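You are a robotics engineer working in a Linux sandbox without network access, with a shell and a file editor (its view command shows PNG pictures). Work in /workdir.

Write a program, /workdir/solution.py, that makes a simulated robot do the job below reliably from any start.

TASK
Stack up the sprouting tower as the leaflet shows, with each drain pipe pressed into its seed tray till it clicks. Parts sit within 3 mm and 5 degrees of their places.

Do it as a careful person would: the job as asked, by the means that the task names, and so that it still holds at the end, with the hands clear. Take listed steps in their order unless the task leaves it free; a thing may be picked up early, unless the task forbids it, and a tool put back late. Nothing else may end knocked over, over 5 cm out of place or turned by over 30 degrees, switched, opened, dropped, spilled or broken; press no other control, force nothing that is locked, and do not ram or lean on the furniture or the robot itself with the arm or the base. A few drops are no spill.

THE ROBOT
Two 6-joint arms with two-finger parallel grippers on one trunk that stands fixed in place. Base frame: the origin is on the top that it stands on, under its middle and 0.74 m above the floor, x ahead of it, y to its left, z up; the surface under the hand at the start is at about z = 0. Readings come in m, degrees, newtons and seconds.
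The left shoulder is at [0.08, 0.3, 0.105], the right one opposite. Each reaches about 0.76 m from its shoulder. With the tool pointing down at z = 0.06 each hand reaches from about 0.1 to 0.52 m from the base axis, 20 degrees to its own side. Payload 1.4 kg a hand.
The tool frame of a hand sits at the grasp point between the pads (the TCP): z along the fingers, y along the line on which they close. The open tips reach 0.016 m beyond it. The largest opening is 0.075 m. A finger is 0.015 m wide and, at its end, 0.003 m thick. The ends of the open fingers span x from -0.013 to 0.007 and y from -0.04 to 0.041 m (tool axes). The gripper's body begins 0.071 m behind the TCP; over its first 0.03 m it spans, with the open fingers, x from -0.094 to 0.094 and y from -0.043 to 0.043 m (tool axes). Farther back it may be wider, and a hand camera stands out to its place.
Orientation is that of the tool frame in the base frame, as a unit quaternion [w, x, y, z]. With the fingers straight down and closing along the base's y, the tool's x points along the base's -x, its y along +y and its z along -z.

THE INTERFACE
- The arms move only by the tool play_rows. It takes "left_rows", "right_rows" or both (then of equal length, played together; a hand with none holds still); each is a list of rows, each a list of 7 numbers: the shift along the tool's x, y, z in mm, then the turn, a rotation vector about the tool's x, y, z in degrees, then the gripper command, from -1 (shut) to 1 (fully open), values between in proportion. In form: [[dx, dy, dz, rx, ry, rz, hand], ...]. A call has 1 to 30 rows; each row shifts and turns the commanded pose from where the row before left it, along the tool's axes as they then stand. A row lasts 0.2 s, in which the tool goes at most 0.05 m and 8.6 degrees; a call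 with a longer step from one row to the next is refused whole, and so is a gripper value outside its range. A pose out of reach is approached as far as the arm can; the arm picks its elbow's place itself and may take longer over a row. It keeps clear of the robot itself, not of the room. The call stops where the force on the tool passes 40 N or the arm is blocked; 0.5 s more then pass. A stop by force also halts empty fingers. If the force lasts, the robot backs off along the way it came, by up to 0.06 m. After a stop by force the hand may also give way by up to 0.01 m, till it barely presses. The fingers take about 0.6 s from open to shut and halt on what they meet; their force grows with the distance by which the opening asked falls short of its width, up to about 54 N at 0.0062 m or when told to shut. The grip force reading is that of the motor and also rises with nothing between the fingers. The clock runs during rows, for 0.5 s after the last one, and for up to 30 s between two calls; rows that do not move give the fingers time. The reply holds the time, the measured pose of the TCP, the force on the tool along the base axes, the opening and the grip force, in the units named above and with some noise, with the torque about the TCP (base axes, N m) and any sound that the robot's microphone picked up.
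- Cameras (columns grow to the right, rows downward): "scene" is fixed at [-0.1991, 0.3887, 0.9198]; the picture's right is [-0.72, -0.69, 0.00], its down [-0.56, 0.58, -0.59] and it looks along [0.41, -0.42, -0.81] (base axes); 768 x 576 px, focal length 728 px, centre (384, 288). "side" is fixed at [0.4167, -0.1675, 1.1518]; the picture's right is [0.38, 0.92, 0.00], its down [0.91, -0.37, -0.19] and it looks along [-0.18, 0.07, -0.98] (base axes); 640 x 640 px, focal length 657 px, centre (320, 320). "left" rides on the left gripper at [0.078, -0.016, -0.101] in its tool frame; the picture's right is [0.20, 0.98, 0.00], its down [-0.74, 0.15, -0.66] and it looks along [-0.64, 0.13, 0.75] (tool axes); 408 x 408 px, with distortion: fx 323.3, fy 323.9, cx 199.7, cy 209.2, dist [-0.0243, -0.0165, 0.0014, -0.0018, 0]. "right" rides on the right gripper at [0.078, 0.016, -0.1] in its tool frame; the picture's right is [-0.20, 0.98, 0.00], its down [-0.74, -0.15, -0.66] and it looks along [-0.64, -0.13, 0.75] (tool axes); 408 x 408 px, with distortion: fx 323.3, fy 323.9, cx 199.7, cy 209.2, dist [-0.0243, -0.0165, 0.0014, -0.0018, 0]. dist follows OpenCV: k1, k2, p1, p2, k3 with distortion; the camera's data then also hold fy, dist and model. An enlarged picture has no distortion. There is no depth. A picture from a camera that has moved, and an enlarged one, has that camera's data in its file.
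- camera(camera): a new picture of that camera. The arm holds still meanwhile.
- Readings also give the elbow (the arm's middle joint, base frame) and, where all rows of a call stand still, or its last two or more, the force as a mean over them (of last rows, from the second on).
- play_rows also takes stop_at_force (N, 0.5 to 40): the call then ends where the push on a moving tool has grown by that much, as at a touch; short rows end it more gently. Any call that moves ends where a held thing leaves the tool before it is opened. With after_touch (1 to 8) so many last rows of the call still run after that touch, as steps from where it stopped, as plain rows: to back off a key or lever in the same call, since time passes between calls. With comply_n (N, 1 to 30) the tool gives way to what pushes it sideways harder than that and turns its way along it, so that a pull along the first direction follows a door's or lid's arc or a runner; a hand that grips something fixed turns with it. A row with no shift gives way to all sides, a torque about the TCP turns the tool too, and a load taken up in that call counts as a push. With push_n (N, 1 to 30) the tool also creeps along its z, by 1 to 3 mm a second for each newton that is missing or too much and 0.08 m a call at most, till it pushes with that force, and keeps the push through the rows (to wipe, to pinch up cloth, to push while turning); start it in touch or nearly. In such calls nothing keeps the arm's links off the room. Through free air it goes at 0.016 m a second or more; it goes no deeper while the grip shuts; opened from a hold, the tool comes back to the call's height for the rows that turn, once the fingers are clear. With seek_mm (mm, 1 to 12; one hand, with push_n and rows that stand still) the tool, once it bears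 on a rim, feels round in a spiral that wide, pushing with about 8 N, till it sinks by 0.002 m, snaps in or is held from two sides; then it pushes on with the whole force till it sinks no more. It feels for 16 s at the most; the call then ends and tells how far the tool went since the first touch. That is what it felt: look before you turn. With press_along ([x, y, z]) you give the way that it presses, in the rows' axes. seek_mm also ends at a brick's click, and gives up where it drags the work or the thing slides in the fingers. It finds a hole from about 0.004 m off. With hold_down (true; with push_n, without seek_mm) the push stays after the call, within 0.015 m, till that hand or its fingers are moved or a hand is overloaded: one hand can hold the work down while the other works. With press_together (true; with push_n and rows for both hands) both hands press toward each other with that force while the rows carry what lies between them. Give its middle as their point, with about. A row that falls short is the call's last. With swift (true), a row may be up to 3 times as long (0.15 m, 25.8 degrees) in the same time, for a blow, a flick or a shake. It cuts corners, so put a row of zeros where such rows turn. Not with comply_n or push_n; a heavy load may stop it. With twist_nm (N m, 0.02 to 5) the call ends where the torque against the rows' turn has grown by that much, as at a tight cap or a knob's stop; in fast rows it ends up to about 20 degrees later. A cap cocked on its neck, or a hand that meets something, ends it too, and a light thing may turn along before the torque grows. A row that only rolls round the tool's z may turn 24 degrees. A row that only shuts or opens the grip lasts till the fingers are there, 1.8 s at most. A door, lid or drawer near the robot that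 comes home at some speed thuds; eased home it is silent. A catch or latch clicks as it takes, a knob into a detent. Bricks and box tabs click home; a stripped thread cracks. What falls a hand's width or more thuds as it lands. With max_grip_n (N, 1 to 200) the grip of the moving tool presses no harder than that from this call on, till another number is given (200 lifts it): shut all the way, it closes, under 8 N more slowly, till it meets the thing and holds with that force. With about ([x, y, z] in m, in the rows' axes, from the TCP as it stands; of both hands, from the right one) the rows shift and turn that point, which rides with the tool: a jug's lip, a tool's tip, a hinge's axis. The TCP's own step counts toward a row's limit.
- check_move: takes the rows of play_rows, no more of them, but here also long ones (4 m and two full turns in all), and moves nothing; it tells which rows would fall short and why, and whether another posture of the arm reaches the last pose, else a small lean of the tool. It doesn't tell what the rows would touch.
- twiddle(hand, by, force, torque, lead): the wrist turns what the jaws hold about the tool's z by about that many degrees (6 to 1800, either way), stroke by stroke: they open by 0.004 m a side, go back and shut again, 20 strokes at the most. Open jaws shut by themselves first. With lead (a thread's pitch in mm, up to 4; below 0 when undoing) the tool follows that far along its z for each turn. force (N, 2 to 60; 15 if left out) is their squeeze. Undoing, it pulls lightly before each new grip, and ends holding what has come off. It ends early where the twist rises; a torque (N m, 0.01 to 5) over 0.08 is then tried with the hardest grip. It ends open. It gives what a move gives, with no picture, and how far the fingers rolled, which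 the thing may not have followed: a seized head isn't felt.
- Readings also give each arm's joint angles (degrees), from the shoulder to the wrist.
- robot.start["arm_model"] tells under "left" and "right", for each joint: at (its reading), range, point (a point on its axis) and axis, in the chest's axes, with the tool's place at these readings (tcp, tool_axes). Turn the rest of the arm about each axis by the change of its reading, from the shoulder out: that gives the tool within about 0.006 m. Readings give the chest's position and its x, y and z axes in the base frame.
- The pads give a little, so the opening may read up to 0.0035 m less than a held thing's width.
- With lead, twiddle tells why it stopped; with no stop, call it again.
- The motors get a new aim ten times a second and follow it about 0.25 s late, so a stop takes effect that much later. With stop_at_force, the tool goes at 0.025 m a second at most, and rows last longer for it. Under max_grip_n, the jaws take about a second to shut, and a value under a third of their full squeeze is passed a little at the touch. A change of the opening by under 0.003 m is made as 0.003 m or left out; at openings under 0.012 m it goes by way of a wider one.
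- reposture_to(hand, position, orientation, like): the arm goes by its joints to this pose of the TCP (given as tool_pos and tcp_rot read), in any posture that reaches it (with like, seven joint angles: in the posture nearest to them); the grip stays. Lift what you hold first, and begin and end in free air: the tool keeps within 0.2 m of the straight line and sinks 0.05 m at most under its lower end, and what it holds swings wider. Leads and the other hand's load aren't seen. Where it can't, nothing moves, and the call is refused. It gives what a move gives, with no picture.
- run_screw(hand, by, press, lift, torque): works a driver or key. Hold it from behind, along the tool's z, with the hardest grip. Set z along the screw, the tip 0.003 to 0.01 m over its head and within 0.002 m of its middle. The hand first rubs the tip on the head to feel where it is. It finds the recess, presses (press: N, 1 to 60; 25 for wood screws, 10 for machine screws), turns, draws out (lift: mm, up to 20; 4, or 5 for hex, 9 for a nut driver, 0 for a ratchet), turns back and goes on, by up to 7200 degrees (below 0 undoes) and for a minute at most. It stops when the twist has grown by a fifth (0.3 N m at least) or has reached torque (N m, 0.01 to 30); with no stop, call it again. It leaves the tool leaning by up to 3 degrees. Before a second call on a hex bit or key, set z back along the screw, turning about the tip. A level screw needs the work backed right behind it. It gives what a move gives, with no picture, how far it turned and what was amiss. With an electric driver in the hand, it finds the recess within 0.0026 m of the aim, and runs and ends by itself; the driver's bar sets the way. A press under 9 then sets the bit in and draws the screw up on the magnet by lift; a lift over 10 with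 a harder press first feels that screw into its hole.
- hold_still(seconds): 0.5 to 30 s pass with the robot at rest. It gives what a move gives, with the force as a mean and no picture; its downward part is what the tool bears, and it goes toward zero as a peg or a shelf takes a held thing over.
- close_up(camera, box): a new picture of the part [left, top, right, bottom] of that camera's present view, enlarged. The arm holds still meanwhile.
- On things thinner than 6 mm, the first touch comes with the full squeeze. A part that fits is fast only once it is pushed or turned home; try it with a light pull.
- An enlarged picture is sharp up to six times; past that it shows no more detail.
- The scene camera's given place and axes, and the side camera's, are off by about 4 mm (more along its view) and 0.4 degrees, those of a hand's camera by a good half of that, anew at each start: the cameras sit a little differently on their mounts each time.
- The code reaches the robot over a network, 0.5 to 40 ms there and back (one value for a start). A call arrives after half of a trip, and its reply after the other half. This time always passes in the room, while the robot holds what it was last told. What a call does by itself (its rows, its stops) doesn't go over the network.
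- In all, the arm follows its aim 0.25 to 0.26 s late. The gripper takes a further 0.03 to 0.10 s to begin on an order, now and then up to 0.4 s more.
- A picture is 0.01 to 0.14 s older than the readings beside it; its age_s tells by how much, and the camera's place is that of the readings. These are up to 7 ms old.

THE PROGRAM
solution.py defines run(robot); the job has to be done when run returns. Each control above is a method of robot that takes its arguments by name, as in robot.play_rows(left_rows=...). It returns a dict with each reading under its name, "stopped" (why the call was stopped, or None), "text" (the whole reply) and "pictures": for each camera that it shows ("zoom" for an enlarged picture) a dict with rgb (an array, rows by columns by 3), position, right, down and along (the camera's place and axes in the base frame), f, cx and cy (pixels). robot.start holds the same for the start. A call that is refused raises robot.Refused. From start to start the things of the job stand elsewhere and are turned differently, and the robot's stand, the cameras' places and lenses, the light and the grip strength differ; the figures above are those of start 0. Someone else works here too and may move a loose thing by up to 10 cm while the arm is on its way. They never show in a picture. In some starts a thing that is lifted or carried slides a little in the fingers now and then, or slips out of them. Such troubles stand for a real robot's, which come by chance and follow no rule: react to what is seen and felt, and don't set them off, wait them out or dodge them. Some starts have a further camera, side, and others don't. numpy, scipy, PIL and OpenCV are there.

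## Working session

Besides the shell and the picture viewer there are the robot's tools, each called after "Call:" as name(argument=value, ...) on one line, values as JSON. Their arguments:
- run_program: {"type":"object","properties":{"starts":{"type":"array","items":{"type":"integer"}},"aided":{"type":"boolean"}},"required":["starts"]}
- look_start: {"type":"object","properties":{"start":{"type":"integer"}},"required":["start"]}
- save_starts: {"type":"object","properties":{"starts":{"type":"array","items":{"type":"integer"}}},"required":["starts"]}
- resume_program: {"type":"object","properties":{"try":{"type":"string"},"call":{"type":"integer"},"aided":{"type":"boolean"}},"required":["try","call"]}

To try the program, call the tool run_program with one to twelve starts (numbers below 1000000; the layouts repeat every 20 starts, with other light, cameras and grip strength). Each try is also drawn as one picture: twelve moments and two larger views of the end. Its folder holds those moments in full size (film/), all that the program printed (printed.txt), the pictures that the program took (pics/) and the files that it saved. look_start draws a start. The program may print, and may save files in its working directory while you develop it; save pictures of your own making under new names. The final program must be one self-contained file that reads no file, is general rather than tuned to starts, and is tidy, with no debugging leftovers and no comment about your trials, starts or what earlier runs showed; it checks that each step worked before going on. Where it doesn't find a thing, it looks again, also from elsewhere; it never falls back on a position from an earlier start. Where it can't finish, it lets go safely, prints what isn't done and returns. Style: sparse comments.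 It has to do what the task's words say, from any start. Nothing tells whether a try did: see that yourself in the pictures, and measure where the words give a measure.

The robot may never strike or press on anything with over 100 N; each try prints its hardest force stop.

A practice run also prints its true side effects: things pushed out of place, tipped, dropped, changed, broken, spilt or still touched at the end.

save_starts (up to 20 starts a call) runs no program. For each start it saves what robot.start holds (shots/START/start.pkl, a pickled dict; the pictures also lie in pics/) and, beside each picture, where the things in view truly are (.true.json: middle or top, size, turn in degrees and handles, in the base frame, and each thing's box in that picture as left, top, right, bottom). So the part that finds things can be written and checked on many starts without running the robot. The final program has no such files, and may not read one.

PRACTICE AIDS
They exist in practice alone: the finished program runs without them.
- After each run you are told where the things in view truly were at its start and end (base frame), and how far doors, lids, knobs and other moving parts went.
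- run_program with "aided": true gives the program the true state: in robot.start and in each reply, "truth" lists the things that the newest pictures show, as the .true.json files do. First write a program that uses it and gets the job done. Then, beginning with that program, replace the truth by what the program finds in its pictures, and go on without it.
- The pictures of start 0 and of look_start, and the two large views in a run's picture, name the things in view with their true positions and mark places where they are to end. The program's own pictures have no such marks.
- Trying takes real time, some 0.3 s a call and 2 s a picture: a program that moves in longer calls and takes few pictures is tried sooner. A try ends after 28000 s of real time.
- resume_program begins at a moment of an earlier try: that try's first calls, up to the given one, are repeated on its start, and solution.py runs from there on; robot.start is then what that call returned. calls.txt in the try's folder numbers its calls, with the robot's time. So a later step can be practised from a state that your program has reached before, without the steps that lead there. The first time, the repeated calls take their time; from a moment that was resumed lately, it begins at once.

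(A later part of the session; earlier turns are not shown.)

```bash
open('/workdir/src/e_find.py','w').write(s)
E
cat > dev/hook.py <<'E'


# ======== development hooks
import pickle, time, os, io, sys, traceback
np.set_printoptions(precision=3,suppress=True,linewidth=170)
LOG=[]; EVENTS=open('events.txt','w') if __name__!='__main__' else sys.stdout
_print=print
def ev(*a):
    _print(f"[{REC.n} {REC.t:.0f}s]",*a,file=EVENTS,flush=True)
def print(*a):
    ev(*a)
    if not str(a[0]).startswith(' '): _print(f"[{REC.n}]",*a)
class Rec:
    def __init__(s,robot): s._r=robot; s.start=robot.start; s.Refused=robot.Refused; s.n=0; s.t=0
    def __getattr__(s,name):
        f=getattr(s._r,name)
        def call(**k):
            s.n+=1
            r=f(**k); s.t=r.get('time_s',s.t)
            if name!='close_up':
                LOG.append(dict(n=s.n,call=name,args=k,r={a:b for a,b in r.items() if a!='pictures'}))
                for l in r['text'].split('\n'):
                    if 'sound' in l.lower() or 'hear' in l.lower(): ev('SOUND',l)
                if r.get('stopped'): ev('STOP',r['stopped'])
            return r
        return call
def overlay(view,b,others):
    im=np.ascontiguousarray(view.rgb[:,:,::-1]).astype(np.uint8)
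    e=Edges(b,[view],others,3,300)
    if e.n:
        like=(e.strength*np.exp(-0.5*(e.at/0.8)**2)).max(1)
        for u,l in zip(e.uv,like): cv2.circle(im,(int(u[0]*16-8),int(u[1]*16-8)),14,(255,0,255) if l<0.3 else (255,255,0),-1,cv2.LINE_AA,4)
    cv2.putText(im,f"{view.n} {b.shape.name} {b.score:.2f} n{b.seen}",(4,14),0,0.5,(0,255,255),1)
    return im
_fit=fit; _vinit=View.__init__; PENDING={}
def vinit(s,*a,**k): _vinit(s,*a,**k); s.n=REC.n
View.__init__=vinit
def flush():
    for (n,name),(v,b,o) in PENDING.items(): cv2.imwrite(f'fit/{n:04d}_{name}.jpg',overlay(v,b,o))
    PENDING.clear()
def fit(guess,views,shift,tilt,others=(),count=260):
    b=_fit(guess,views,shift,tilt,others,count)
    if PENDING and all(k[0]<views[0].n for k in PENDING): flush()
    caller=sys._getframe(1).f_code.co_name
    if caller not in ('still_there','register'):
        for v in views:
            key=(v.n,b.shape.name)
            if key not in PENDING or caller not in ('identify','<genexpr>','<listcomp>') or b.score>PENDING[key][1].score: PENDING[key]=(v,b,list(others))
        if caller not in ('identify','<genexpr>','<listcomp>'):
            ev(f"     fit {caller} {b.shape.name} {b.score:.2f} n{b.seen} d{b.doubt*1e3:.2f} moved {np.round((b.middle-guess.middle)*1e3,1)} {angle(b.axis,guess.axis):.1f}")
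    return b
def brief(x):
    if isinstance(x,Body): return f"{x.shape.name}@{np.round(x.middle,3)}/{angle(x.axis,UP):.0f},{bearing(x.axis):.0f}"
    if isinstance(x,Shape): return x.name
    if isinstance(x,Arm): return x.side
    if isinstance(x,Camera): return x.name
    if isinstance(x,Hold): return f"hold{HOLDS[x.body.shape].index(x)}"
    if isinstance(x,(list,tuple)): return '('+' '.join(brief(v) for v in x[:16])+')'
    if isinstance(x,np.ndarray): return str(np.round(x[:3,3],3) if x.shape==(4,4) else np.round(x,3))
    return str(x)[:20]
def traced(cls,name,args=2):
    f=getattr(cls,name)
    def g(s,*a,**k):
        t=time.process_time(); ev('>',name,*[brief(x) for x in a[:args]]); r=f(s,*a,**k)
        if r is not None or time.process_time()-t>3: ev('<',name,brief(r),f'cpu {time.process_time()-t:.1f}')
        return r
    setattr(cls,name,g)
for _n in ('calibrate','survey','choose','sight','close_in','meeting','hand_over','place','back_off','travel','inspect','set_down'):
    if hasattr(Job,_n): traced(Job,_n)
SHAPES={s.name:s for s in (BASIN,TRAY,PIPE,MESH,BELL,LID,SOCKET)}
class P(pickle.Pickler):
    def persistent_id(s,o):
        if isinstance(o,Rec): return ('robot',)
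        if isinstance(o,Shape): return ('shape',o.name)
        if isinstance(o,Hold): return ('hold',o.body.shape.name,HOLDS[o.body.shape].index(o))
        if isinstance(o,type) and o.__name__ in ('Job','Room','Arm','Camera','Body','Convex'): return ('class',o.__name__)
class U(pickle.Unpickler):
    def persistent_load(s,p):
        return REC if p[0]=='robot' else SHAPES[p[1]] if p[0]=='shape' else globals()[p[1]] if p[0]=='class' else HOLDS[SHAPES[p[1]]][p[2]]
def checkpoint(name):
    f=getattr(Job,name)
    def g(job,*a):
        if name=='add': ev('MAP',brief(job.room.loose),'TOWER',brief(job.room.tower[:1]),len(job.room.tower),'offsets',job.left.offset,job.right.offset)
        P(open(f'state/{REC.n}.pkl','wb')).dump(job); ev('CHECKPOINT',name,REC.n); return f(job,*a)
    setattr(Job,name,g)
for _n in ('add','hand_over','place'): checkpoint(_n)
_run=run; _Job=Job
def run(robot):
    global REC,Job
    REC=Rec(robot); os.makedirs('fit',exist_ok=True); os.makedirs('state',exist_ok=True)
    if robot.start.get('time_s',0)>0:
        src,n=open('/workdir/resume.txt').read().split(); REC.n=int(n)
        job=U(open(f'/workdir/runs/{src}/state/{n}.pkl','rb')).load(); job.prepare=lambda:None; del STEPS[:len(job.room.tower)-1]
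        class Job(_Job):
            def __new__(c,robot): return job
        _Job.prepare=lambda s:None; del job.prepare
    try: _run(REC)
    finally:
        flush(); pickle.dump(LOG,open('log.pkl','wb')); _print('cpu',round(time.process_time()))
E
cat > build.sh <<'E'
cd /workdir; if [ "$1" = final ]; then cat src/*.py > solution.py; else cat src/*.py dev/hook.py > solution.py; fi; python3 -m py_compile solution.py
E
sh build.sh; cat runs/007_start21/calls.txt | head -8
```

```text
1 0.8 s reposture_to
2 2.6 s play_rows
3 6.4 s play_rows
4 7.1 s play_rows
5 8.0 s play_rows
6 8.0 s close_up
7 8.0 s close_up
8 9.1 s play_rows
```

```bash
cd /workdir && ls && wc -l src/*.py dev/*.py && cat build.sh && cat src/a_base.py src/b_shapes.py
```

```text
__pycache__
build.sh
dev
mont.py
pics
runs
shots
solution.py
src
start0
   123 src/a_base.py
   203 src/b_shapes.py
   178 src/c_fit.py
   187 src/d_arm.py
   171 src/e_find.py
   182 src/f_plan.py
   128 src/g_room.py
   471 src/h_job.py
    55 dev/dims.py
    20 dev/draw.py
    99 dev/hook.py
    23 dev/kin.py
     2 dev/load.py
    30 dev/p1.py
    18 dev/p2.py
    34 dev/p3.py
    44 dev/p4.py
    33 dev/p5.py
    19 dev/plot.py
    14 dev/rec.py
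    61 dev/rig.py
    20 dev/t1.py
     6 dev/t10.py
    32 dev/t11.py
    20 dev/t12.py
    21 dev/t13.py
    14 dev/t14.py
    15 dev/t2.py
    23 dev/t3.py
    17 dev/t4.py
    11 dev/t5.py
    22 dev/t6.py
    24 dev/t7.py
     6 dev/t8.py
    19 dev/t9.py
  2345 total
cd /workdir; if [ "$1" = final ]; then cat src/*.py > solution.py; else cat src/*.py dev/hook.py > solution.py; fi; python3 -m py_compile solution.py
import functools
import math
import numpy as np
import cv2
from scipy.sparse.csgraph import dijkstra
from scipy.spatial import ConvexHull
from scipy.spatial.distance import cdist
from scipy.spatial.transform import Rotation

UP = np.array([0.0, 0.0, 1.0])


def unit(v):
    v = np.asarray(v, float)
    return v / max(math.sqrt(v @ v), 1e-12)


def rot(axis, deg):
    return cv2.Rodrigues(unit(axis) * math.radians(deg))[0]


def rotvec(R):
    return np.degrees(Rotation.from_matrix(R).as_rotvec())


def from_rotvec(v):
    return cv2.Rodrigues(np.radians(v))[0]


def pose(R, p):
    T = np.eye(4)
    T[:3, :3], T[:3, 3] = R, p
    return T


def inv(T):
    return pose(T[:3, :3].T, -T[:3, :3].T @ T[:3, 3])


def apply(T, p):
    return np.asarray(p) @ T[:3, :3].T + T[:3, 3]


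def angle(a, b):
    return math.degrees(math.acos(max(-1.0, min(1.0, float(unit(a) @ unit(b))))))


def heading(deg):
    return np.array([math.cos(math.radians(deg)), math.sin(math.radians(deg)), 0.0])


def bearing(v):
    return math.degrees(math.atan2(v[1], v[0]))


def wrap(deg):
    return (deg + 180.0) % 360.0 - 180.0


def tool_axes(yaw, lean=0.0):
    """Fingers down with the hand facing `yaw`, then swung `lean` degrees that way."""
    return rot(UP, yaw) @ rot([0, 1, 0], -lean) @ np.diag([-1.0, 1.0, -1.0])


# ---------------------------------------------------------------- kinematics

SHOULDER_R, SHOULDER_Z, UPPER, FORE, FORE_RISE = 0.02, 0.105, 0.264, 0.245, 0.06
WRIST_DROP, WRIST_IN_TOOL = 0.074, np.array([-0.044, 0.0, -0.1663])
Q_LOW = np.array([-148.0, -88.0, 2.0, -88.0, -88.0, -118.0])
Q_HIGH = np.array([148.0, 118.0, 175.0, 88.0, 88.0, 118.0])


def arm_base(side):
    return np.array([0.06, 0.3 if side == "left" else -0.3, 0.0])


def forward(side, q):
    """The tool's pose, and the points that the links run through, for joint angles q."""
    y = [0, 1, 0]
    R = rot(UP, q[0])
    shoulder = arm_base(side) + R @ [SHOULDER_R, 0, SHOULDER_Z]
    R = R @ rot(y, q[1])
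    elbow = shoulder + R @ [0, 0, UPPER]
    R = R @ rot(y, q[2] - 90)
    knee = elbow + R @ [0.05, 0, FORE_RISE]
    wrist = elbow + R @ [FORE, 0, FORE_RISE]
    R = R @ rot(y, q[3] - 90)
    hand = wrist + R @ [0, 0, -WRIST_DROP]
    R = R @ rot([1, 0, 0], q[4]) @ rot(UP, q[5]) @ np.diag([-1.0, 1.0, -1.0])
    return pose(R, hand - R @ WRIST_IN_TOOL), np.array([shoulder, elbow, knee, wrist, hand])


def inverse(side, T):
    """Joint angles for a tool pose, and how many degrees are left to the nearest limit."""
    R = T[:3, :3]
    w = T[:3, 3] + R @ WRIST_IN_TOOL - arm_base(side)
    q0 = math.atan2(w[1], w[0])
    c, s = math.cos(q0), math.sin(q0)
    M = np.array([[c, s, 0], [-s, c, 0], [0, 0, 1]]) @ R * [-1.0, 1.0, -1.0]
    q4 = math.asin(max(-1.0, min(1.0, -M[1, 2])))
    pitch = math.atan2(M[0, 2], M[2, 2])
    q5 = math.atan2(M[1, 0], M[1, 1])
    r = math.hypot(w[0], w[1]) + WRIST_DROP * math.sin(pitch) - SHOULDER_R
    z = w[2] + WRIST_DROP * math.cos(pitch) - SHOULDER_Z
    fore = math.hypot(FORE, FORE_RISE)
    cos_bend = (r * r + z * z - UPPER ** 2 - fore ** 2) / (2 * UPPER * fore)
    bend = math.acos(max(-1.0, min(1.0, cos_bend)))
    q1 = math.atan2(r, z) - math.atan2(fore * math.sin(bend), UPPER + fore * math.cos(bend))
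    q2 = bend + math.atan2(FORE_RISE, FORE)
    q = np.degrees([q0, q1, q2, pitch + math.pi - q1 - q2, q4, q5])
    q[3] = wrap(q[3])
    stretch = math.degrees(bend) - 22.0 if cos_bend < 1 else -22.0 - 300 * (cos_bend - 1)
    return q, min(float(np.min(np.minimum(q - Q_LOW, Q_HIGH - q))), stretch)


def jacobian(side, q, point):
    """Shift of a point that rides with the tool (m) and turn of the tool (degrees), per degree of each joint."""
    T, (shoulder, elbow, _, wrist, hand) = forward(side, q)
    across = heading(q[0] + 90)
    swing = rot(across, q[1] + q[2] + q[3] - 180) @ heading(q[0])
    axes = np.array([UP, across, across, across, swing, -T[:3, 2]])
    levers = point - np.array([arm_base(side), shoulder, elbow, wrist, hand, hand])
    return np.vstack([np.cross(axes, levers).T * math.pi / 180, axes.T])


# ---------------------------------------------------------------- shapes

class Shape:
    """A solid of revolution; the outline runs anticlockwise in (radius, height), in mm.

    A third number marks a corner that shows as a line on the surface, and gives its weight.
    """

    def __init__(self, name, colour, outline):
        self.name, self.colour = name, colour
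        self.a = np.array([v[:2] for v in outline], float) * 1e-3
        self.b = np.roll(self.a, -1, 0)
        self.crease = np.array([v[2] if len(v) > 2 else 0.0 for v in outline])
        d = self.b - self.a
        self.normal = np.c_[d[:, 1], -d[:, 0]] / np.linalg.norm(d, axis=1)[:, None]
        self.radius, self.low, self.high = self.a[:, 0].max(), self.a[:, 1].min(), self.a[:, 1].max()
        self.middle = np.array([0, 0, (self.low + self.high) / 2])
        self.extent = math.hypot(self.radius, (self.high - self.low) / 2)
        self.flat = np.abs(d[:, 1]) < 1e-9
        self.side = ~self.flat & (self.a[:, 0] + self.b[:, 0] > 0)

    def first_hit(self, eye, points):
        """Where the rays from eye meet the solid, as a fraction of the way to the points."""
        D = points - eye
        dz = np.where(np.abs(D[:, 2]) < 1e-9, 1e-9, D[:, 2])[:, None]
        a, b = self.a[self.flat], self.b[self.flat]
        t = (a[:, 1] - eye[2]) / dz
        r = np.hypot(eye[0] + t * D[:, :1], eye[1] + t * D[:, 1:2])
        ok = (t > 0) & (r >= np.minimum(a[:, 0], b[:, 0])) & (r <= np.maximum(a[:, 0], b[:, 0]))
        best = np.where(ok, t, np.inf).min(1)
        a, b = self.a[self.side], self.b[self.side]
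        k = (b[:, 0] - a[:, 0]) / (b[:, 1] - a[:, 1])
        r0, dr = a[:, 0] + k * (eye[2] - a[:, 1]), k * dz
        qa = (D[:, :2] ** 2).sum(1)[:, None] - dr ** 2
        qa = np.where(np.abs(qa) < 1e-14, 1e-14, qa)
        qb = (D[:, :2] @ eye[:2])[:, None] - r0 * dr
        disc = qb ** 2 - qa * (eye[:2] @ eye[:2] - r0 ** 2)
        root = np.sqrt(np.maximum(disc, 0))
        for t in ((-qb - root) / qa, (-qb + root) / qa):
            z = eye[2] + t * dz
            ok = (disc > 0) & (t > 0) & (z >= np.minimum(a[:, 1], b[:, 1])) & (z <= np.maximum(a[:, 1], b[:, 1]))
            best = np.minimum(best, np.where(ok, t, np.inf).min(1))
        return best

    def distance(self, points):
        rz = np.c_[np.hypot(points[:, 0], points[:, 1]), points[:, 2]]
        real = self.flat | self.side
        a, d = self.a[real], (self.b - self.a)[real]
        gap = rz[:, None] - a
        gap = gap - d * np.clip((gap * d).sum(2) / (d * d).sum(1), 0, 1)[..., None]
        low, high = np.minimum(a[:, 1], a[:, 1] + d[:, 1]), np.maximum(a[:, 1], a[:, 1] + d[:, 1])
        wall = a[:, 0] + (rz[:, 1:] - a[:, 1]) * d[:, 0] / np.where(high > low, d[:, 1], 1)
        within = ((rz[:, 1:] >= low) & (rz[:, 1:] < high) & (wall > rz[:, :1])).sum(1) % 2
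        return np.sqrt((gap ** 2).sum(2).min(1)) * (1 - 2 * within)

    def rings(self, n=20):
        t = np.linspace(0, 2 * np.pi, n, endpoint=False)
        return np.vstack([np.c_[r * np.cos(t), r * np.sin(t), np.full(n, z)] for r, z in self.a if r > 0])

    def contours(self, eye, step):
        """Edges seen from eye: points, tangents, outward normals, weights, and which lie on the outline."""
        parts = []
        for i, (r, z) in enumerate(self.a):
            n0, n1 = self.normal[i - 1], self.normal[i]
            convex = n0[0] * n1[1] - n0[1] * n1[0] > 0
            if r < 1e-4 or not (convex or self.crease[i]):
                continue
            n = max(12, int(2 * np.pi * r / step))
            phi = (np.arange(n) + 0.5) * 2 * np.pi / n
            c, s, zero = np.cos(phi), np.sin(phi), np.zeros(n)
            dr, dz = eye[0] * c + eye[1] * s - r, eye[2] - z
            f0, f1 = n0[0] * dr + n0[1] * dz > 0, n1[0] * dr + n1[1] * dz > 0
            w = np.where(f0 & f1, self.crease[i], ((f0 ^ f1) & convex) * 1.0)
            m = n0 + n1
            parts.append(np.c_[r * c, r * s, zero + z, -s, c, zero, m[0] * c, m[0] * s, zero + m[1], w, f0 ^ f1])
        rho, toward = math.hypot(eye[0], eye[1]), math.atan2(eye[1], eye[0])
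        for a, b, (nr, nz) in zip(self.a, self.b, self.normal):
            n = int(round(np.linalg.norm(b - a) / step))
            if nr < 0.3 or n == 0 or abs(a[0] * nr - nz * (eye[2] - a[1])) >= nr * rho:
                continue
            half = math.acos((a[0] * nr - nz * (eye[2] - a[1])) / (nr * rho))
            rz = a + ((np.arange(n) + 0.5) / n)[:, None] * (b - a)
            for phi in (toward - half, toward + half):
                c, s = math.cos(phi), math.sin(phi)
                rest = [-nz * c, -nz * s, nr, nr * c, nr * s, nz, 1.0, 1.0]
                parts.append(np.c_[rz[:, 0] * c, rz[:, 0] * s, rz[:, 1], np.tile(rest, (n, 1))])
        E = np.vstack(parts)
        E = E[E[:, 9] > 0]
        ray = E[:, :3] - eye
        out = np.cross(ray, E[:, 3:6])
        out *= (np.sign((out * E[:, 6:9]).sum(1)) / np.maximum(np.linalg.norm(out, axis=1), 1e-12))[:, None]
        hit = self.first_hit(eye, E[:, :3] + out * 6e-5)
        seen = hit > 1 - 6e-4 / np.linalg.norm(ray, axis=1)
        return E[seen, :3], E[seen, 3:6], out[seen], E[seen, 9], np.isinf(hit[seen]) & (E[seen, 10] > 0)


class Body:
    """A shape at a pose; the turn about its own axis has no meaning."""

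    def __init__(self, shape, T):
        self.shape, self.T, self.extent = shape, T, shape.extent

    @property
    def origin(self):
        return self.T[:3, 3]

    @property
    def axis(self):
        return self.T[:3, 2]

    @property
    def middle(self):
        return apply(self.T, self.shape.middle)

    def at(self, height):
        return self.origin + self.axis * height

    def moved(self, T):
        return Body(self.shape, T @ self.T)

    def first_hit(self, eye, points):
        back = inv(self.T)
        return self.shape.first_hit(apply(back, eye), apply(back, points))

    def distance(self, points):
        return self.shape.distance((points - self.origin) @ self.T[:3, :3])


def turn_onto(a, b):
    axis = np.cross(a, b)
    return rot(axis if np.linalg.norm(axis) > 1e-9 else np.cross(a, [0.6, 0.8, 0.01]), angle(a, b))


def body_at(shape, point, axis=UP, height=0.0):
    """A body whose axis passes through point, at that height above its origin."""
    return Body(shape, pose(turn_onto(UP, axis), np.asarray(point) - unit(axis) * height))


class Convex:
    def __init__(self, points, planes=None):
        self.points = np.asarray(points, float)
        self.planes = np.unique(ConvexHull(self.points).equations.round(6), axis=0) if planes is None else planes
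        self.middle = self.points.mean(0)
        self.extent = np.linalg.norm(self.points - self.middle, axis=1).max()

    def moved(self, T, margin=0.0):
        normals = self.planes[:, :3] @ T[:3, :3].T
        return Convex(apply(T, self.points), np.c_[normals, self.planes[:, 3] - normals @ T[:3, 3] - margin])

    def first_hit(self, eye, points):
        slope = (points - eye) @ self.planes[:, :3].T
        slope = np.where(np.abs(slope) < 1e-12, 1e-12, slope)
        t = -(self.planes[:, :3] @ eye + self.planes[:, 3]) / slope
        enter, leave = np.where(slope < 0, t, 0).max(1), np.where(slope > 0, t, np.inf).min(1)
        return np.where(enter < leave, enter, np.inf)

    def distance(self, points):
        return (points @ self.planes[:, :3].T + self.planes[:, 3]).max(1)


def box(x, y, z):
    corners = [(a, b, c) for a in x for b in y for c in z]
    return Convex(corners, np.c_[np.vstack([-np.eye(3), np.eye(3)]), [x[0], y[0], z[0], -x[1], -y[1], -z[1]]])


def bar(a, b, half):
    length = np.linalg.norm(np.subtract(b, a))
    return box((-half, half), (-half, half), (-half, length + half)).moved(pose(turn_onto(UP, np.subtract(b, a)), a))


# A finger in sections: z, its extent in x, and its inner and outer face in y (mm).
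FINGER = np.array([(16, -5, 7, 0, 2.5), (-10, -30, 7, 0, 7), (-33, -50, 7, 0.5, 17), (-46, -76, 7, 1, 25), (-62, -94, 7, 1, 26)])
FINGER_PIECES = [Convex([(x * 1e-3, y * 1e-3, s[0] * 1e-3) for s in pair for x in s[1:3] for y in s[3:5]])
                 for pair in zip(FINGER, FINGER[1:])]
PALM = box((-0.096, 0.008), (-0.05, 0.05), (-0.09, -0.06))
MOTORS = box((-0.08, -0.008), (-0.036, 0.036), (-0.21, -0.09))
CAMERA_MOUNT = box((0.0, 0.1), (-0.03, 0.03), (-0.125, -0.095))


def hand_solids(T, opening, margin=0.0):
    sides = [T @ pose(np.diag([1.0, s, 1.0]), [0, s * opening / 2, 0]) for s in (1, -1)]
    return [piece.moved(S, margin) for S in sides for piece in FINGER_PIECES] + [PALM.moved(T, margin)]


def arm_solids(side, q, opening, margin=0.0):
    T, joints = forward(side, q)
    joints = [arm_base(side), *joints]
    links = [bar(a, b, 0.04 + margin) for a, b in zip(joints, joints[1:])]
    return links + [MOTORS.moved(T, margin), CAMERA_MOUNT.moved(T, margin)] + hand_solids(T, opening, margin)


BASIN = Shape("basin", "white", [(0, 0), (57, 0), (60, 3), (60, 45.5, 0.2), (59.5, 46, 0.3), (56, 46, 0.2), (55, 45, 0.3),
                                 (55, 6.5, 0.1), (0, 6.5)])
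TRAY = Shape("tray", "green", [(5, 0), (51.5, 0, 0.1), (53.5, 2, 0.1), (53.5, 8), (58, 8), (58, 48, 0.4), (56, 48, 0.3),
                               (55, 47, 0.2), (55, 11.4), (8.6, 11.4, 0.1), (8.6, 16, 0.4), (6.4, 16, 0.4), (5, 14.6, 0.4)])
PIPE = Shape("pipe", "white", [(0, 0), (3.6, 0, 0.4), (4.8, 1.6, 0.3), (4.8, 7, 0.2), (8, 7, 0.5), (8, 9, 0.5), (6, 9, 0.2),
                               (6, 22), (5, 23), (4, 23, 0.7), (4, 12), (0, 12)])
MESH = Shape("mesh", "white", [(14, 0), (53.5, 0, 0.2), (53.5, 5, 0.2), (16.6, 5), (16.6, 18, 0.3), (15, 18, 0.2), (14, 17, 0.3)])
BELL = Shape("bell", "red", [(0, 24), (11, 24), (11, 0, 0.6), (12.2, 0, 0.2), (13, 1.5), (13, 23.7, 0.3), (12, 27, 0.3), (0, 27)])
LID = Shape("lid", "dark green", [(0, 8), (50.5, 8), (50.5, 0), (52, 0, 0.1), (53.5, 2, 0.1), (53.5, 8), (58, 8, 0.2),
                                  (58, 10.5, 0.2), (12, 14.5, 0.2), (12, 30, 0.4), (10, 32, 0.4), (0, 32)])
```

```bash
cd /workdir && cat src/c_fit.py src/d_arm.py
```

```text
# ---------------------------------------------------------------- fitting shapes to pictures

def ramp(x, low, high):
    return np.clip((x - low) / (high - low), 0.0, 1.0)


def colour_match(rgb, colour):
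    r, g, b = rgb[..., 0], rgb[..., 1], rgb[..., 2]
    top = np.maximum(np.maximum(r, g), b) + 6.0
    if colour == "red":
        return ramp((r - np.maximum(g, b)) / top, 0.33, 0.5)
    if colour == "white":
        return ramp((top - 6.0 - np.minimum(np.minimum(r, g), b)) / top, 0.38, 0.26)
    return ramp((g - np.maximum(r, b)) / top, 0.06, 0.16)


class View:
    """A picture without distortion, from a camera at T."""

    def __init__(self, picture, T, hiders=()):
        self.rgb = np.ascontiguousarray(picture["rgb"], np.float32)
        self.T, self.eye, self.hiders = T, T[:3, 3], list(hiders)
        self.f, self.centre = float(picture["f"]), np.array([picture["cx"], picture["cy"]], float)
        self.size = np.array(self.rgb.shape[1::-1], float)

    def project(self, points):
        c = (np.asarray(points) - self.eye) @ self.T[:3, :3]
        return self.centre + self.f * c[..., :2] / np.maximum(c[..., 2:], 1e-3)

    def depth(self, points):
        return (np.asarray(points) - self.eye) @ self.T[:3, 2]

    def ray(self, uv):
        xy = (np.asarray(uv, float) - self.centre) / self.f
        return np.concatenate([xy, np.ones_like(xy[..., :1])], -1) @ self.T[:3, :3].T

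    def on_level(self, uv, z):
        d = self.ray(uv)
        return self.eye + d * (z - self.eye[2]) / np.minimum(d[..., 2:], -1e-3)

    def inside(self, uv, border=0.0):
        return np.all((uv > border) & (uv < self.size - border), -1)

    def sample(self, uv, image=None):
        uv = np.asarray(uv, np.float32) - 0.5
        return cv2.remap(self.rgb if image is None else image, uv[..., 0], uv[..., 1], cv2.INTER_LINEAR,
                         borderMode=cv2.BORDER_REPLICATE)


class Edges:
    """A body's visible edges in some views, and the picture edges that lie across each of them."""

    def __init__(self, body, views, others, reach, count):
        rows = [self.gather(body, v, others, reach, count) for v in views]
        rows = [r for r in rows if r is not None]
        self.n = 0
        if rows:
            self.uv, self.normal, self.J, self.weight, self.outer, self.at, self.strength = map(np.concatenate, zip(*rows))
            self.n = len(self.uv)

    @staticmethod
    def gather(body, view, others, reach, count):
        shape, R = body.shape, body.T[:3, :3]
        depth = view.depth(body.middle)
        if depth < 0.02:
            return None
        span = min(shape.extent, 0.6 * view.size.max() * depth / view.f)
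        step = max(span * 16 / count, 2.5 * depth / view.f)
        P, _, out, weight, outer = shape.contours(apply(inv(body.T), view.eye), step)
        P, out = apply(body.T, P), out @ R.T
        uv = view.project(P)
        keep = view.inside(uv, 4) & (view.depth(P) > 0.02)
        for other in list(others) + view.hiders:
            if keep.any():
                hit = other.first_hit(view.eye, P[keep] + out[keep] * 2e-4)
                if isinstance(other, Body) and other.shape.colour[-5:] == shape.colour[-5:]:
                    outer[keep] &= np.isinf(hit)
                keep[keep] = hit > 0.997
        if keep.sum() < 3:
            return None
        P, out, uv, weight, outer = P[keep], out[keep], uv[keep], weight[keep], outer[keep]
        normal = out @ view.T[:3, :2]
        size = np.linalg.norm(normal, axis=1)[:, None]
        normal /= size
        move = out * view.f / (view.depth(P)[:, None] * size)
        J = np.c_[move, np.cross(P - body.middle, move) @ R[:, :2]]

        offsets = np.arange(-reach - 4, reach + 5)
        line = uv[:, None] + normal[:, None] * offsets[None, :, None]
        along = normal[:, None, ::-1] * [1.3, -1.3]
        strip = (view.sample(line) + view.sample(line + along) + view.sample(line - along)) / 3
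        ahead, behind = 0.6 * strip[:, 4:-2] + 0.4 * strip[:, 5:-1], 0.6 * strip[:, 2:-4] + 0.4 * strip[:, 1:-5]
        rise = np.linalg.norm(ahead - behind, axis=2)
        level = (ahead + behind).mean(2) / 2 + 40.0
        left, mid, right = rise[:, :-2], rise[:, 1:-1], rise[:, 2:]
        peak = (mid > left) & (mid >= right) & view.inside(line[:, 4:-4], 2)
        at = offsets[4:-4] + np.clip(0.5 * (left - right) / np.minimum(left - 2 * mid + right, -1e-6), -0.5, 0.5)
        contrast = (mid / level[:, 1:-1]) ** 2
        strength = peak * contrast / (contrast + 0.09 ** 2)
        inner, beyond = (strip[:, 1:-7] + strip[:, 2:-6]) / 2, (strip[:, 7:-1] + strip[:, 8:]) / 2
        own, there = colour_match(inner, shape.colour), colour_match(beyond, shape.colour)
        if shape.colour == "white":
            there = there * ramp(beyond.mean(2) / (inner.mean(2) + 1), 0.7, 0.95)
        strength *= (0.15 + 0.85 * own) * np.where(outer[:, None], 1 - 0.6 * there, 0.3 + 0.7 * colour_match(beyond, shape.colour))
        best = np.argsort(-strength, 1)[:, :min(10, 2 + reach // 3)]
        return uv, normal, J, weight, outer, np.take_along_axis(at, best, 1), np.take_along_axis(strength, best, 1)

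    def search(self, root, offset, reach, rng):
        """The shifts that fit best, by annealed sampling; root is a square root of the prior's covariance."""
        grid = np.arange(-reach - 1, reach + 1.1, 0.5)
        A = self.J @ root
        spread, V = np.linalg.eigh(A.T @ A / self.n)
        spread = np.sqrt(np.maximum(spread, 1e-12))
        centre = np.linalg.solve(root, -offset)
        seeds, blur = np.zeros((1, 5)), reach / 2.2
        while blur > 0.7:
            tries = np.repeat(seeds, 1200 // len(seeds), 0)
            tries = np.vstack([seeds, tries + (rng.standard_normal(tries.shape) * np.minimum(1.0, 0.8 * blur / spread)) @ V.T])
            blur /= 1.7
            table = (self.strength[:, :, None] * np.exp(-0.5 * ((grid - self.at[:, :, None]) / max(blur, 0.8)) ** 2)).max(1)
            table = (table * self.weight[:, None]).astype(np.float32)
            index = np.clip(((tries @ A.T - grid[0]) * 2 + 0.5).astype(np.int32), 0, len(grid) - 1)
            score = table.ravel()[index + np.arange(self.n) * len(grid)].sum(1) / self.weight.sum()
            score -= 0.004 * ((tries - centre) ** 2).sum(1)
            seeds = tries[np.argsort(-score)[:24]]
        chosen = [seeds[0]]
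        for s in seeds:
            if len(chosen) < 4 and all(np.abs(A @ (s - c)).mean() > 1.0 for c in chosen):
                chosen.append(s)
        return [root @ s for s in chosen]

    def polish(self, x, information, offset):
        for blur in (1.6, 1.2, 1.0, 0.8, 0.8, 0.8):
            gap = self.at - (self.J @ x)[:, None]
            like = self.strength * np.exp(-0.5 * (gap / blur) ** 2)
            k = like.argmax(1)[:, None]
            gap, like = np.take_along_axis(gap, k, 1)[:, 0], np.take_along_axis(like, k, 1)[:, 0]
            w = like * self.weight / 1.5 ** 2
            H = self.J.T @ (self.J * w[:, None]) + information
            x = x + np.linalg.solve(H, self.J.T @ (w * gap) - information @ (x + offset))
        return (like * self.weight).sum() / self.weight.sum(), x, H


def nudged(body, x):
    R = Rotation.from_rotvec(body.T[:3, :2] @ x[3:]).as_matrix() @ body.T[:3, :3]
    return Body(body.shape, pose(R, body.middle + x[:3] - R @ body.shape.middle))


def fit(guess, views, shift, tilt, others=(), count=260):
    """Lay a body on the pictures, starting from a guess that is off by about shift (m) and tilt (degrees).

    The result carries score (the share of its edges that were found), seen (their number) and doubt (m).
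    """
    rng = np.random.default_rng(0)
    shift = np.asarray(shift, float)
    prior = np.diag([0, 0, 0, 1.0, 1.0]) * math.radians(tilt) ** 2
    prior[:3, :3] = shift @ shift.T if shift.ndim == 2 else np.eye(3) * shift ** 2
    information, root = np.linalg.inv(prior), np.linalg.cholesky(prior)
    scale = max(v.f / max(v.depth(guess.middle), 0.05) for v in views)
    error = math.sqrt(np.linalg.eigvalsh(prior[:3, :3])[-1]) + 0.6 * guess.shape.extent * math.radians(tilt)
    reach = int(np.clip(2.2 * error * scale, 5, 60))
    body, offset = Body(guess.shape, guess.T), np.zeros(5)
    body.score, body.seen, body.support, body.doubt = 0.0, 0, 0.0, 1.0
    for reach in (reach, max(5, reach // 3), 4, 3):
        edges = Edges(body, views, others, reach, count)
        if edges.n < 12:
            body.score = 0.0
            break
        starts = edges.search(root, offset, reach, rng) if reach > 4 else [np.zeros(5)]
        results = [edges.polish(x, information, offset) for x in starts]
        score, x, H = max(results, key=lambda r: r[0] - 0.004 * (r[1] + offset) @ information @ (r[1] + offset))
        body, offset = nudged(body, x), offset + x
        body.score, body.seen, body.support = score, edges.n, (score - 0.3) * edges.weight.sum()
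        body.covariance = np.linalg.inv(H)
        body.doubt = math.sqrt(np.linalg.eigvalsh(body.covariance[:3, :3])[-1])
    return body


# ---------------------------------------------------------------- one arm

OPEN = 0.075
STICTION = np.array([0.3, 0.7, 1.0, 0.9, 0.7, 0.8])
JITTER = np.array([0.12, 0.18, 0.18, 0.12, 0.1, 0.1])
JOINT_SETS = [[j for j in range(6) if k >> j & 1] for k in range(1, 64)]


class Setback(Exception):
    """A step went wrong in a way that a fresh look and another try may put right."""


def between(A, B, s):
    turn = from_rotvec(rotvec(A[:3, :3].T @ B[:3, :3]) * s)
    return pose(A[:3, :3] @ turn, A[:3, 3] + (B[:3, 3] - A[:3, 3]) * s)


def shifted(T, d):
    return pose(T[:3, :3], T[:3, 3] + d)


def steps_between(A, B, shift, turn):
    return max(np.linalg.norm(B[:3, 3] - A[:3, 3]) / shift, np.linalg.norm(rotvec(A[:3, :3].T @ B[:3, :3])) / turn)


def line(A, B, shift=0.012, turn=3.0):
    n = max(1, math.ceil(steps_between(A, B, shift, turn)))
    return [between(A, B, (i + 1) / n) for i in range(n)]


def camera_pose(picture):
    axes = np.array([picture["right"], picture["down"], picture["along"]], float).T
    return pose(Rotation.from_matrix(axes).as_matrix(), picture["position"])


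class Camera:
    """offset is how far things appear in it from where the room's map has them."""

    def __init__(self, robot, name):
        picture = robot.start["pictures"][name]
        self.robot, self.name, self.offset = robot, name, np.zeros(3)
        self.lens = {k: picture[k] for k in ("f", "cx", "cy", "rgb")}
        self.T = camera_pose(picture)

    def shoot(self, T, points):
        """A picture of the part of the view that shows these points from the camera pose T, or of all of it."""
        view = View(self.lens, T)
        low, high = np.zeros(2), view.size
        if points is not None:
            uv = view.project(points)
            half = np.clip(((uv.max(0) - uv.min(0)) / view.size).max() / 2, 1 / 12, 1 / 2) * view.size
            middle = np.clip((uv.max(0) + uv.min(0)) / 2, half, view.size - half)
            low, high = middle - half, middle + half
        return self.robot.close_up(camera=self.name, box=[int(round(v)) for v in (*low, *high)])["pictures"]["zoom"]

    def look(self, points=None, hiders=()):
        return View(self.shoot(self.T, points), self.T, hiders)


class Arm:
    """Moves one arm in spite of its joints' friction: each joint is aimed past its goal by what it takes to slip.

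    held is the part in the fingers, in the tool's frame; exit is the shift that takes the hand out of a tight place.
    """

    def __init__(self, robot, side):
        self.robot, self.side = robot, side
        self.camera = Camera(robot, side)
        self.read(robot.start)
        self.aim, self.grip = self.T, 1.0
        self.given_mount = inv(self.T) @ self.camera.T
        self.mount = self.given_mount
        self.slip = np.array([-STICTION, STICTION])
        self.offset, self.blind = np.zeros(3), 0.005
        self.hold = self.held = self.exit = None

    def read(self, reply):
        w, x, y, z = reply[self.side + "_tcp_rot"]
        self.T = pose(Rotation.from_quat([x, y, z, w]).as_matrix(), reply[self.side + "_tool_pos"])
        a, s = reply[self.side + "_joint angles"], 1 if self.side == "right" else -1
        self.q = np.array([s * a[0], a[1], a[3], a[4], s * (90 - a[5]), -s * a[6]], float)
        self.opening = reply[self.side + "_grip_width"]
        self.reply = reply

    def sync(self):
        """Make the aim known again, by setting it to where the tool is."""
        x, y, z, w = map(float, Rotation.from_matrix(self.T[:3, :3]).as_quat())
        self.aim = self.T
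        try:
            self.read(self.robot.reposture_to(hand=self.side, position=self.T[:3, 3].tolist(), orientation=[w, x, y, z]))
        except self.robot.Refused:
            pass

    def play(self, aims, grips=None, **options):
        rows, poses, last = [], [], self.aim
        for i, aim in enumerate(aims):
            for T in line(last, aim, 0.048, 8.3):
                step, last = inv(last) @ T, T
                rows.append([*map(float, step[:3, 3] * 1e3), *map(float, rotvec(step[:3, :3])),
                             self.grip if grips is None else float(grips[i])])
                poses.append(T)
        self.grip = rows[-1][6]
        size = math.ceil(len(rows) / math.ceil(len(rows) / 30))
        for i in range(0, len(rows), size):
            self.read(self.robot.play_rows(**{self.side + "_rows": rows[i:i + size]}, **options))
            self.aim = poses[i:i + size][-1]
            if self.reply["stopped"]:
                reason = self.reply["stopped"]
                self.sync()
                raise Setback(f"the {self.side} arm stopped: {reason}")

    def lead(self):
        return inverse(self.side, self.aim)[0] - self.q

    def follow(self, path, rest=1, **options):
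        """Go through a list of joint angles, one for each row."""
        lead, last, aims = np.clip(self.lead(), *self.slip), self.q, []
        for q in path:
            moving = np.abs(q - last) > 0.04
            lead = np.where(moving, np.where(q > last, self.slip[1], self.slip[0]), lead)
            last = np.where(moving, q, last)
            aims.append(forward(self.side, np.clip(q + lead, Q_LOW, Q_HIGH))[0])
        self.play(aims + aims[-1:] * rest, **options)

    def sweep(self, corners):
        path = []
        for a, b in zip(corners, corners[1:]):
            n = int(np.abs((b - a) * [1, 1, 0.9, 0.8, 0.7, 0.6]).max() / 3.5) + 2
            path += [a + (b - a) * (1 - math.cos(math.pi * (k + 1) / n)) / 2 for k in range(n)]
        self.follow(path, 2)

    def glide(self, goal, shift=0.012, rest=1, **options):
        self.follow([inverse(self.side, T)[0] for T in line(self.T, goal, shift, shift * 250)], rest, **options)

    def jog(self, change, rest=0, learn=True):
        """Turn the joints whose change isn't zero, and leave the others slack."""
        before = self.q
        lead = np.where(change > 0, self.slip[1], np.where(change < 0, self.slip[0], self.slip.mean(0)))
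        self.play([forward(self.side, np.clip(before + change + lead, Q_LOW, Q_HIGH))[0]] * (1 + rest))
        for j in np.flatnonzero(change) if learn else ():
            way = int(change[j] > 0)
            gain = 0.5 if abs(self.q[j] - before[j]) > 0.12 else 0.8
            edge = self.slip[way, j] + gain * np.clip(before[j] + change[j] - self.q[j], -0.5, 0.5)
            self.slip[way, j] = np.clip(edge, (2 * way - 1) * STICTION[j] - 0.9, (2 * way - 1) * STICTION[j] + 0.9)

    def error(self, goal, point):
        return np.r_[apply(goal, point) - apply(self.T, point), rotvec(goal[:3, :3] @ self.T[:3, :3].T)]

    def settle(self, goal, point=(0, 0, 0), across=0.0006, along=0.0012, turn=1.0, axis=UP, tries=7, learn=True):
        """Bring a point of the tool to its place at the goal, with as few joints as will do."""
        W = np.eye(6) / turn
        W[:3, :3] = np.eye(3) / across + np.outer(axis, axis) * (1 / along - 1 / across)
        for n in range(tries + 1):
            e = W @ self.error(goal, point)
            good = max(np.linalg.norm(e[:3]), np.linalg.norm(e[3:])) < 1
            if good or n == tries:
                return good
            J = W @ jacobian(self.side, self.q, apply(self.T, point))
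            noise = (J ** 2).sum(0) * JITTER ** 2
            options = []
            for js in JOINT_SETS:
                change = np.zeros(6)
                change[js] = np.linalg.solve(J[:, js].T @ J[:, js] + 0.05 * np.eye(len(js)), J[:, js].T @ e)
                options.append((((e - J @ change) ** 2).sum() + 0.5 * noise[js].sum() + 0.05 * change @ change, js, change))
            change = min(options, key=lambda o: o[0])[2]
            self.jog(change, int(np.abs(change).max() > 0.8), learn)

    def relax(self):
        return forward(self.side, self.q + self.slip.mean(0))[0]

    def set_opening(self, opening, **options):
        self.grip = float(np.clip(2 * opening / OPEN - 1, -1, 1))
        self.play([self.aim], **options)

    def look(self, points=None, hiders=()):
        picture = self.camera.shoot(self.T @ self.mount, points)
        self.T = camera_pose(picture) @ inv(self.given_mount)
        return View(picture, self.T @ self.mount, [*hand_solids(self.T, self.opening, self.blind), *hiders])


def hull(body, margin):
    """Points round a body, for framing it in a picture."""
    a = np.linspace(0, 2 * np.pi, 12, endpoint=False)
    r, s = body.shape.radius + margin, body.shape
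    return apply(body.T, [(r * math.cos(t), r * math.sin(t), z) for t in a for z in (s.low - margin, s.high + margin)])
```

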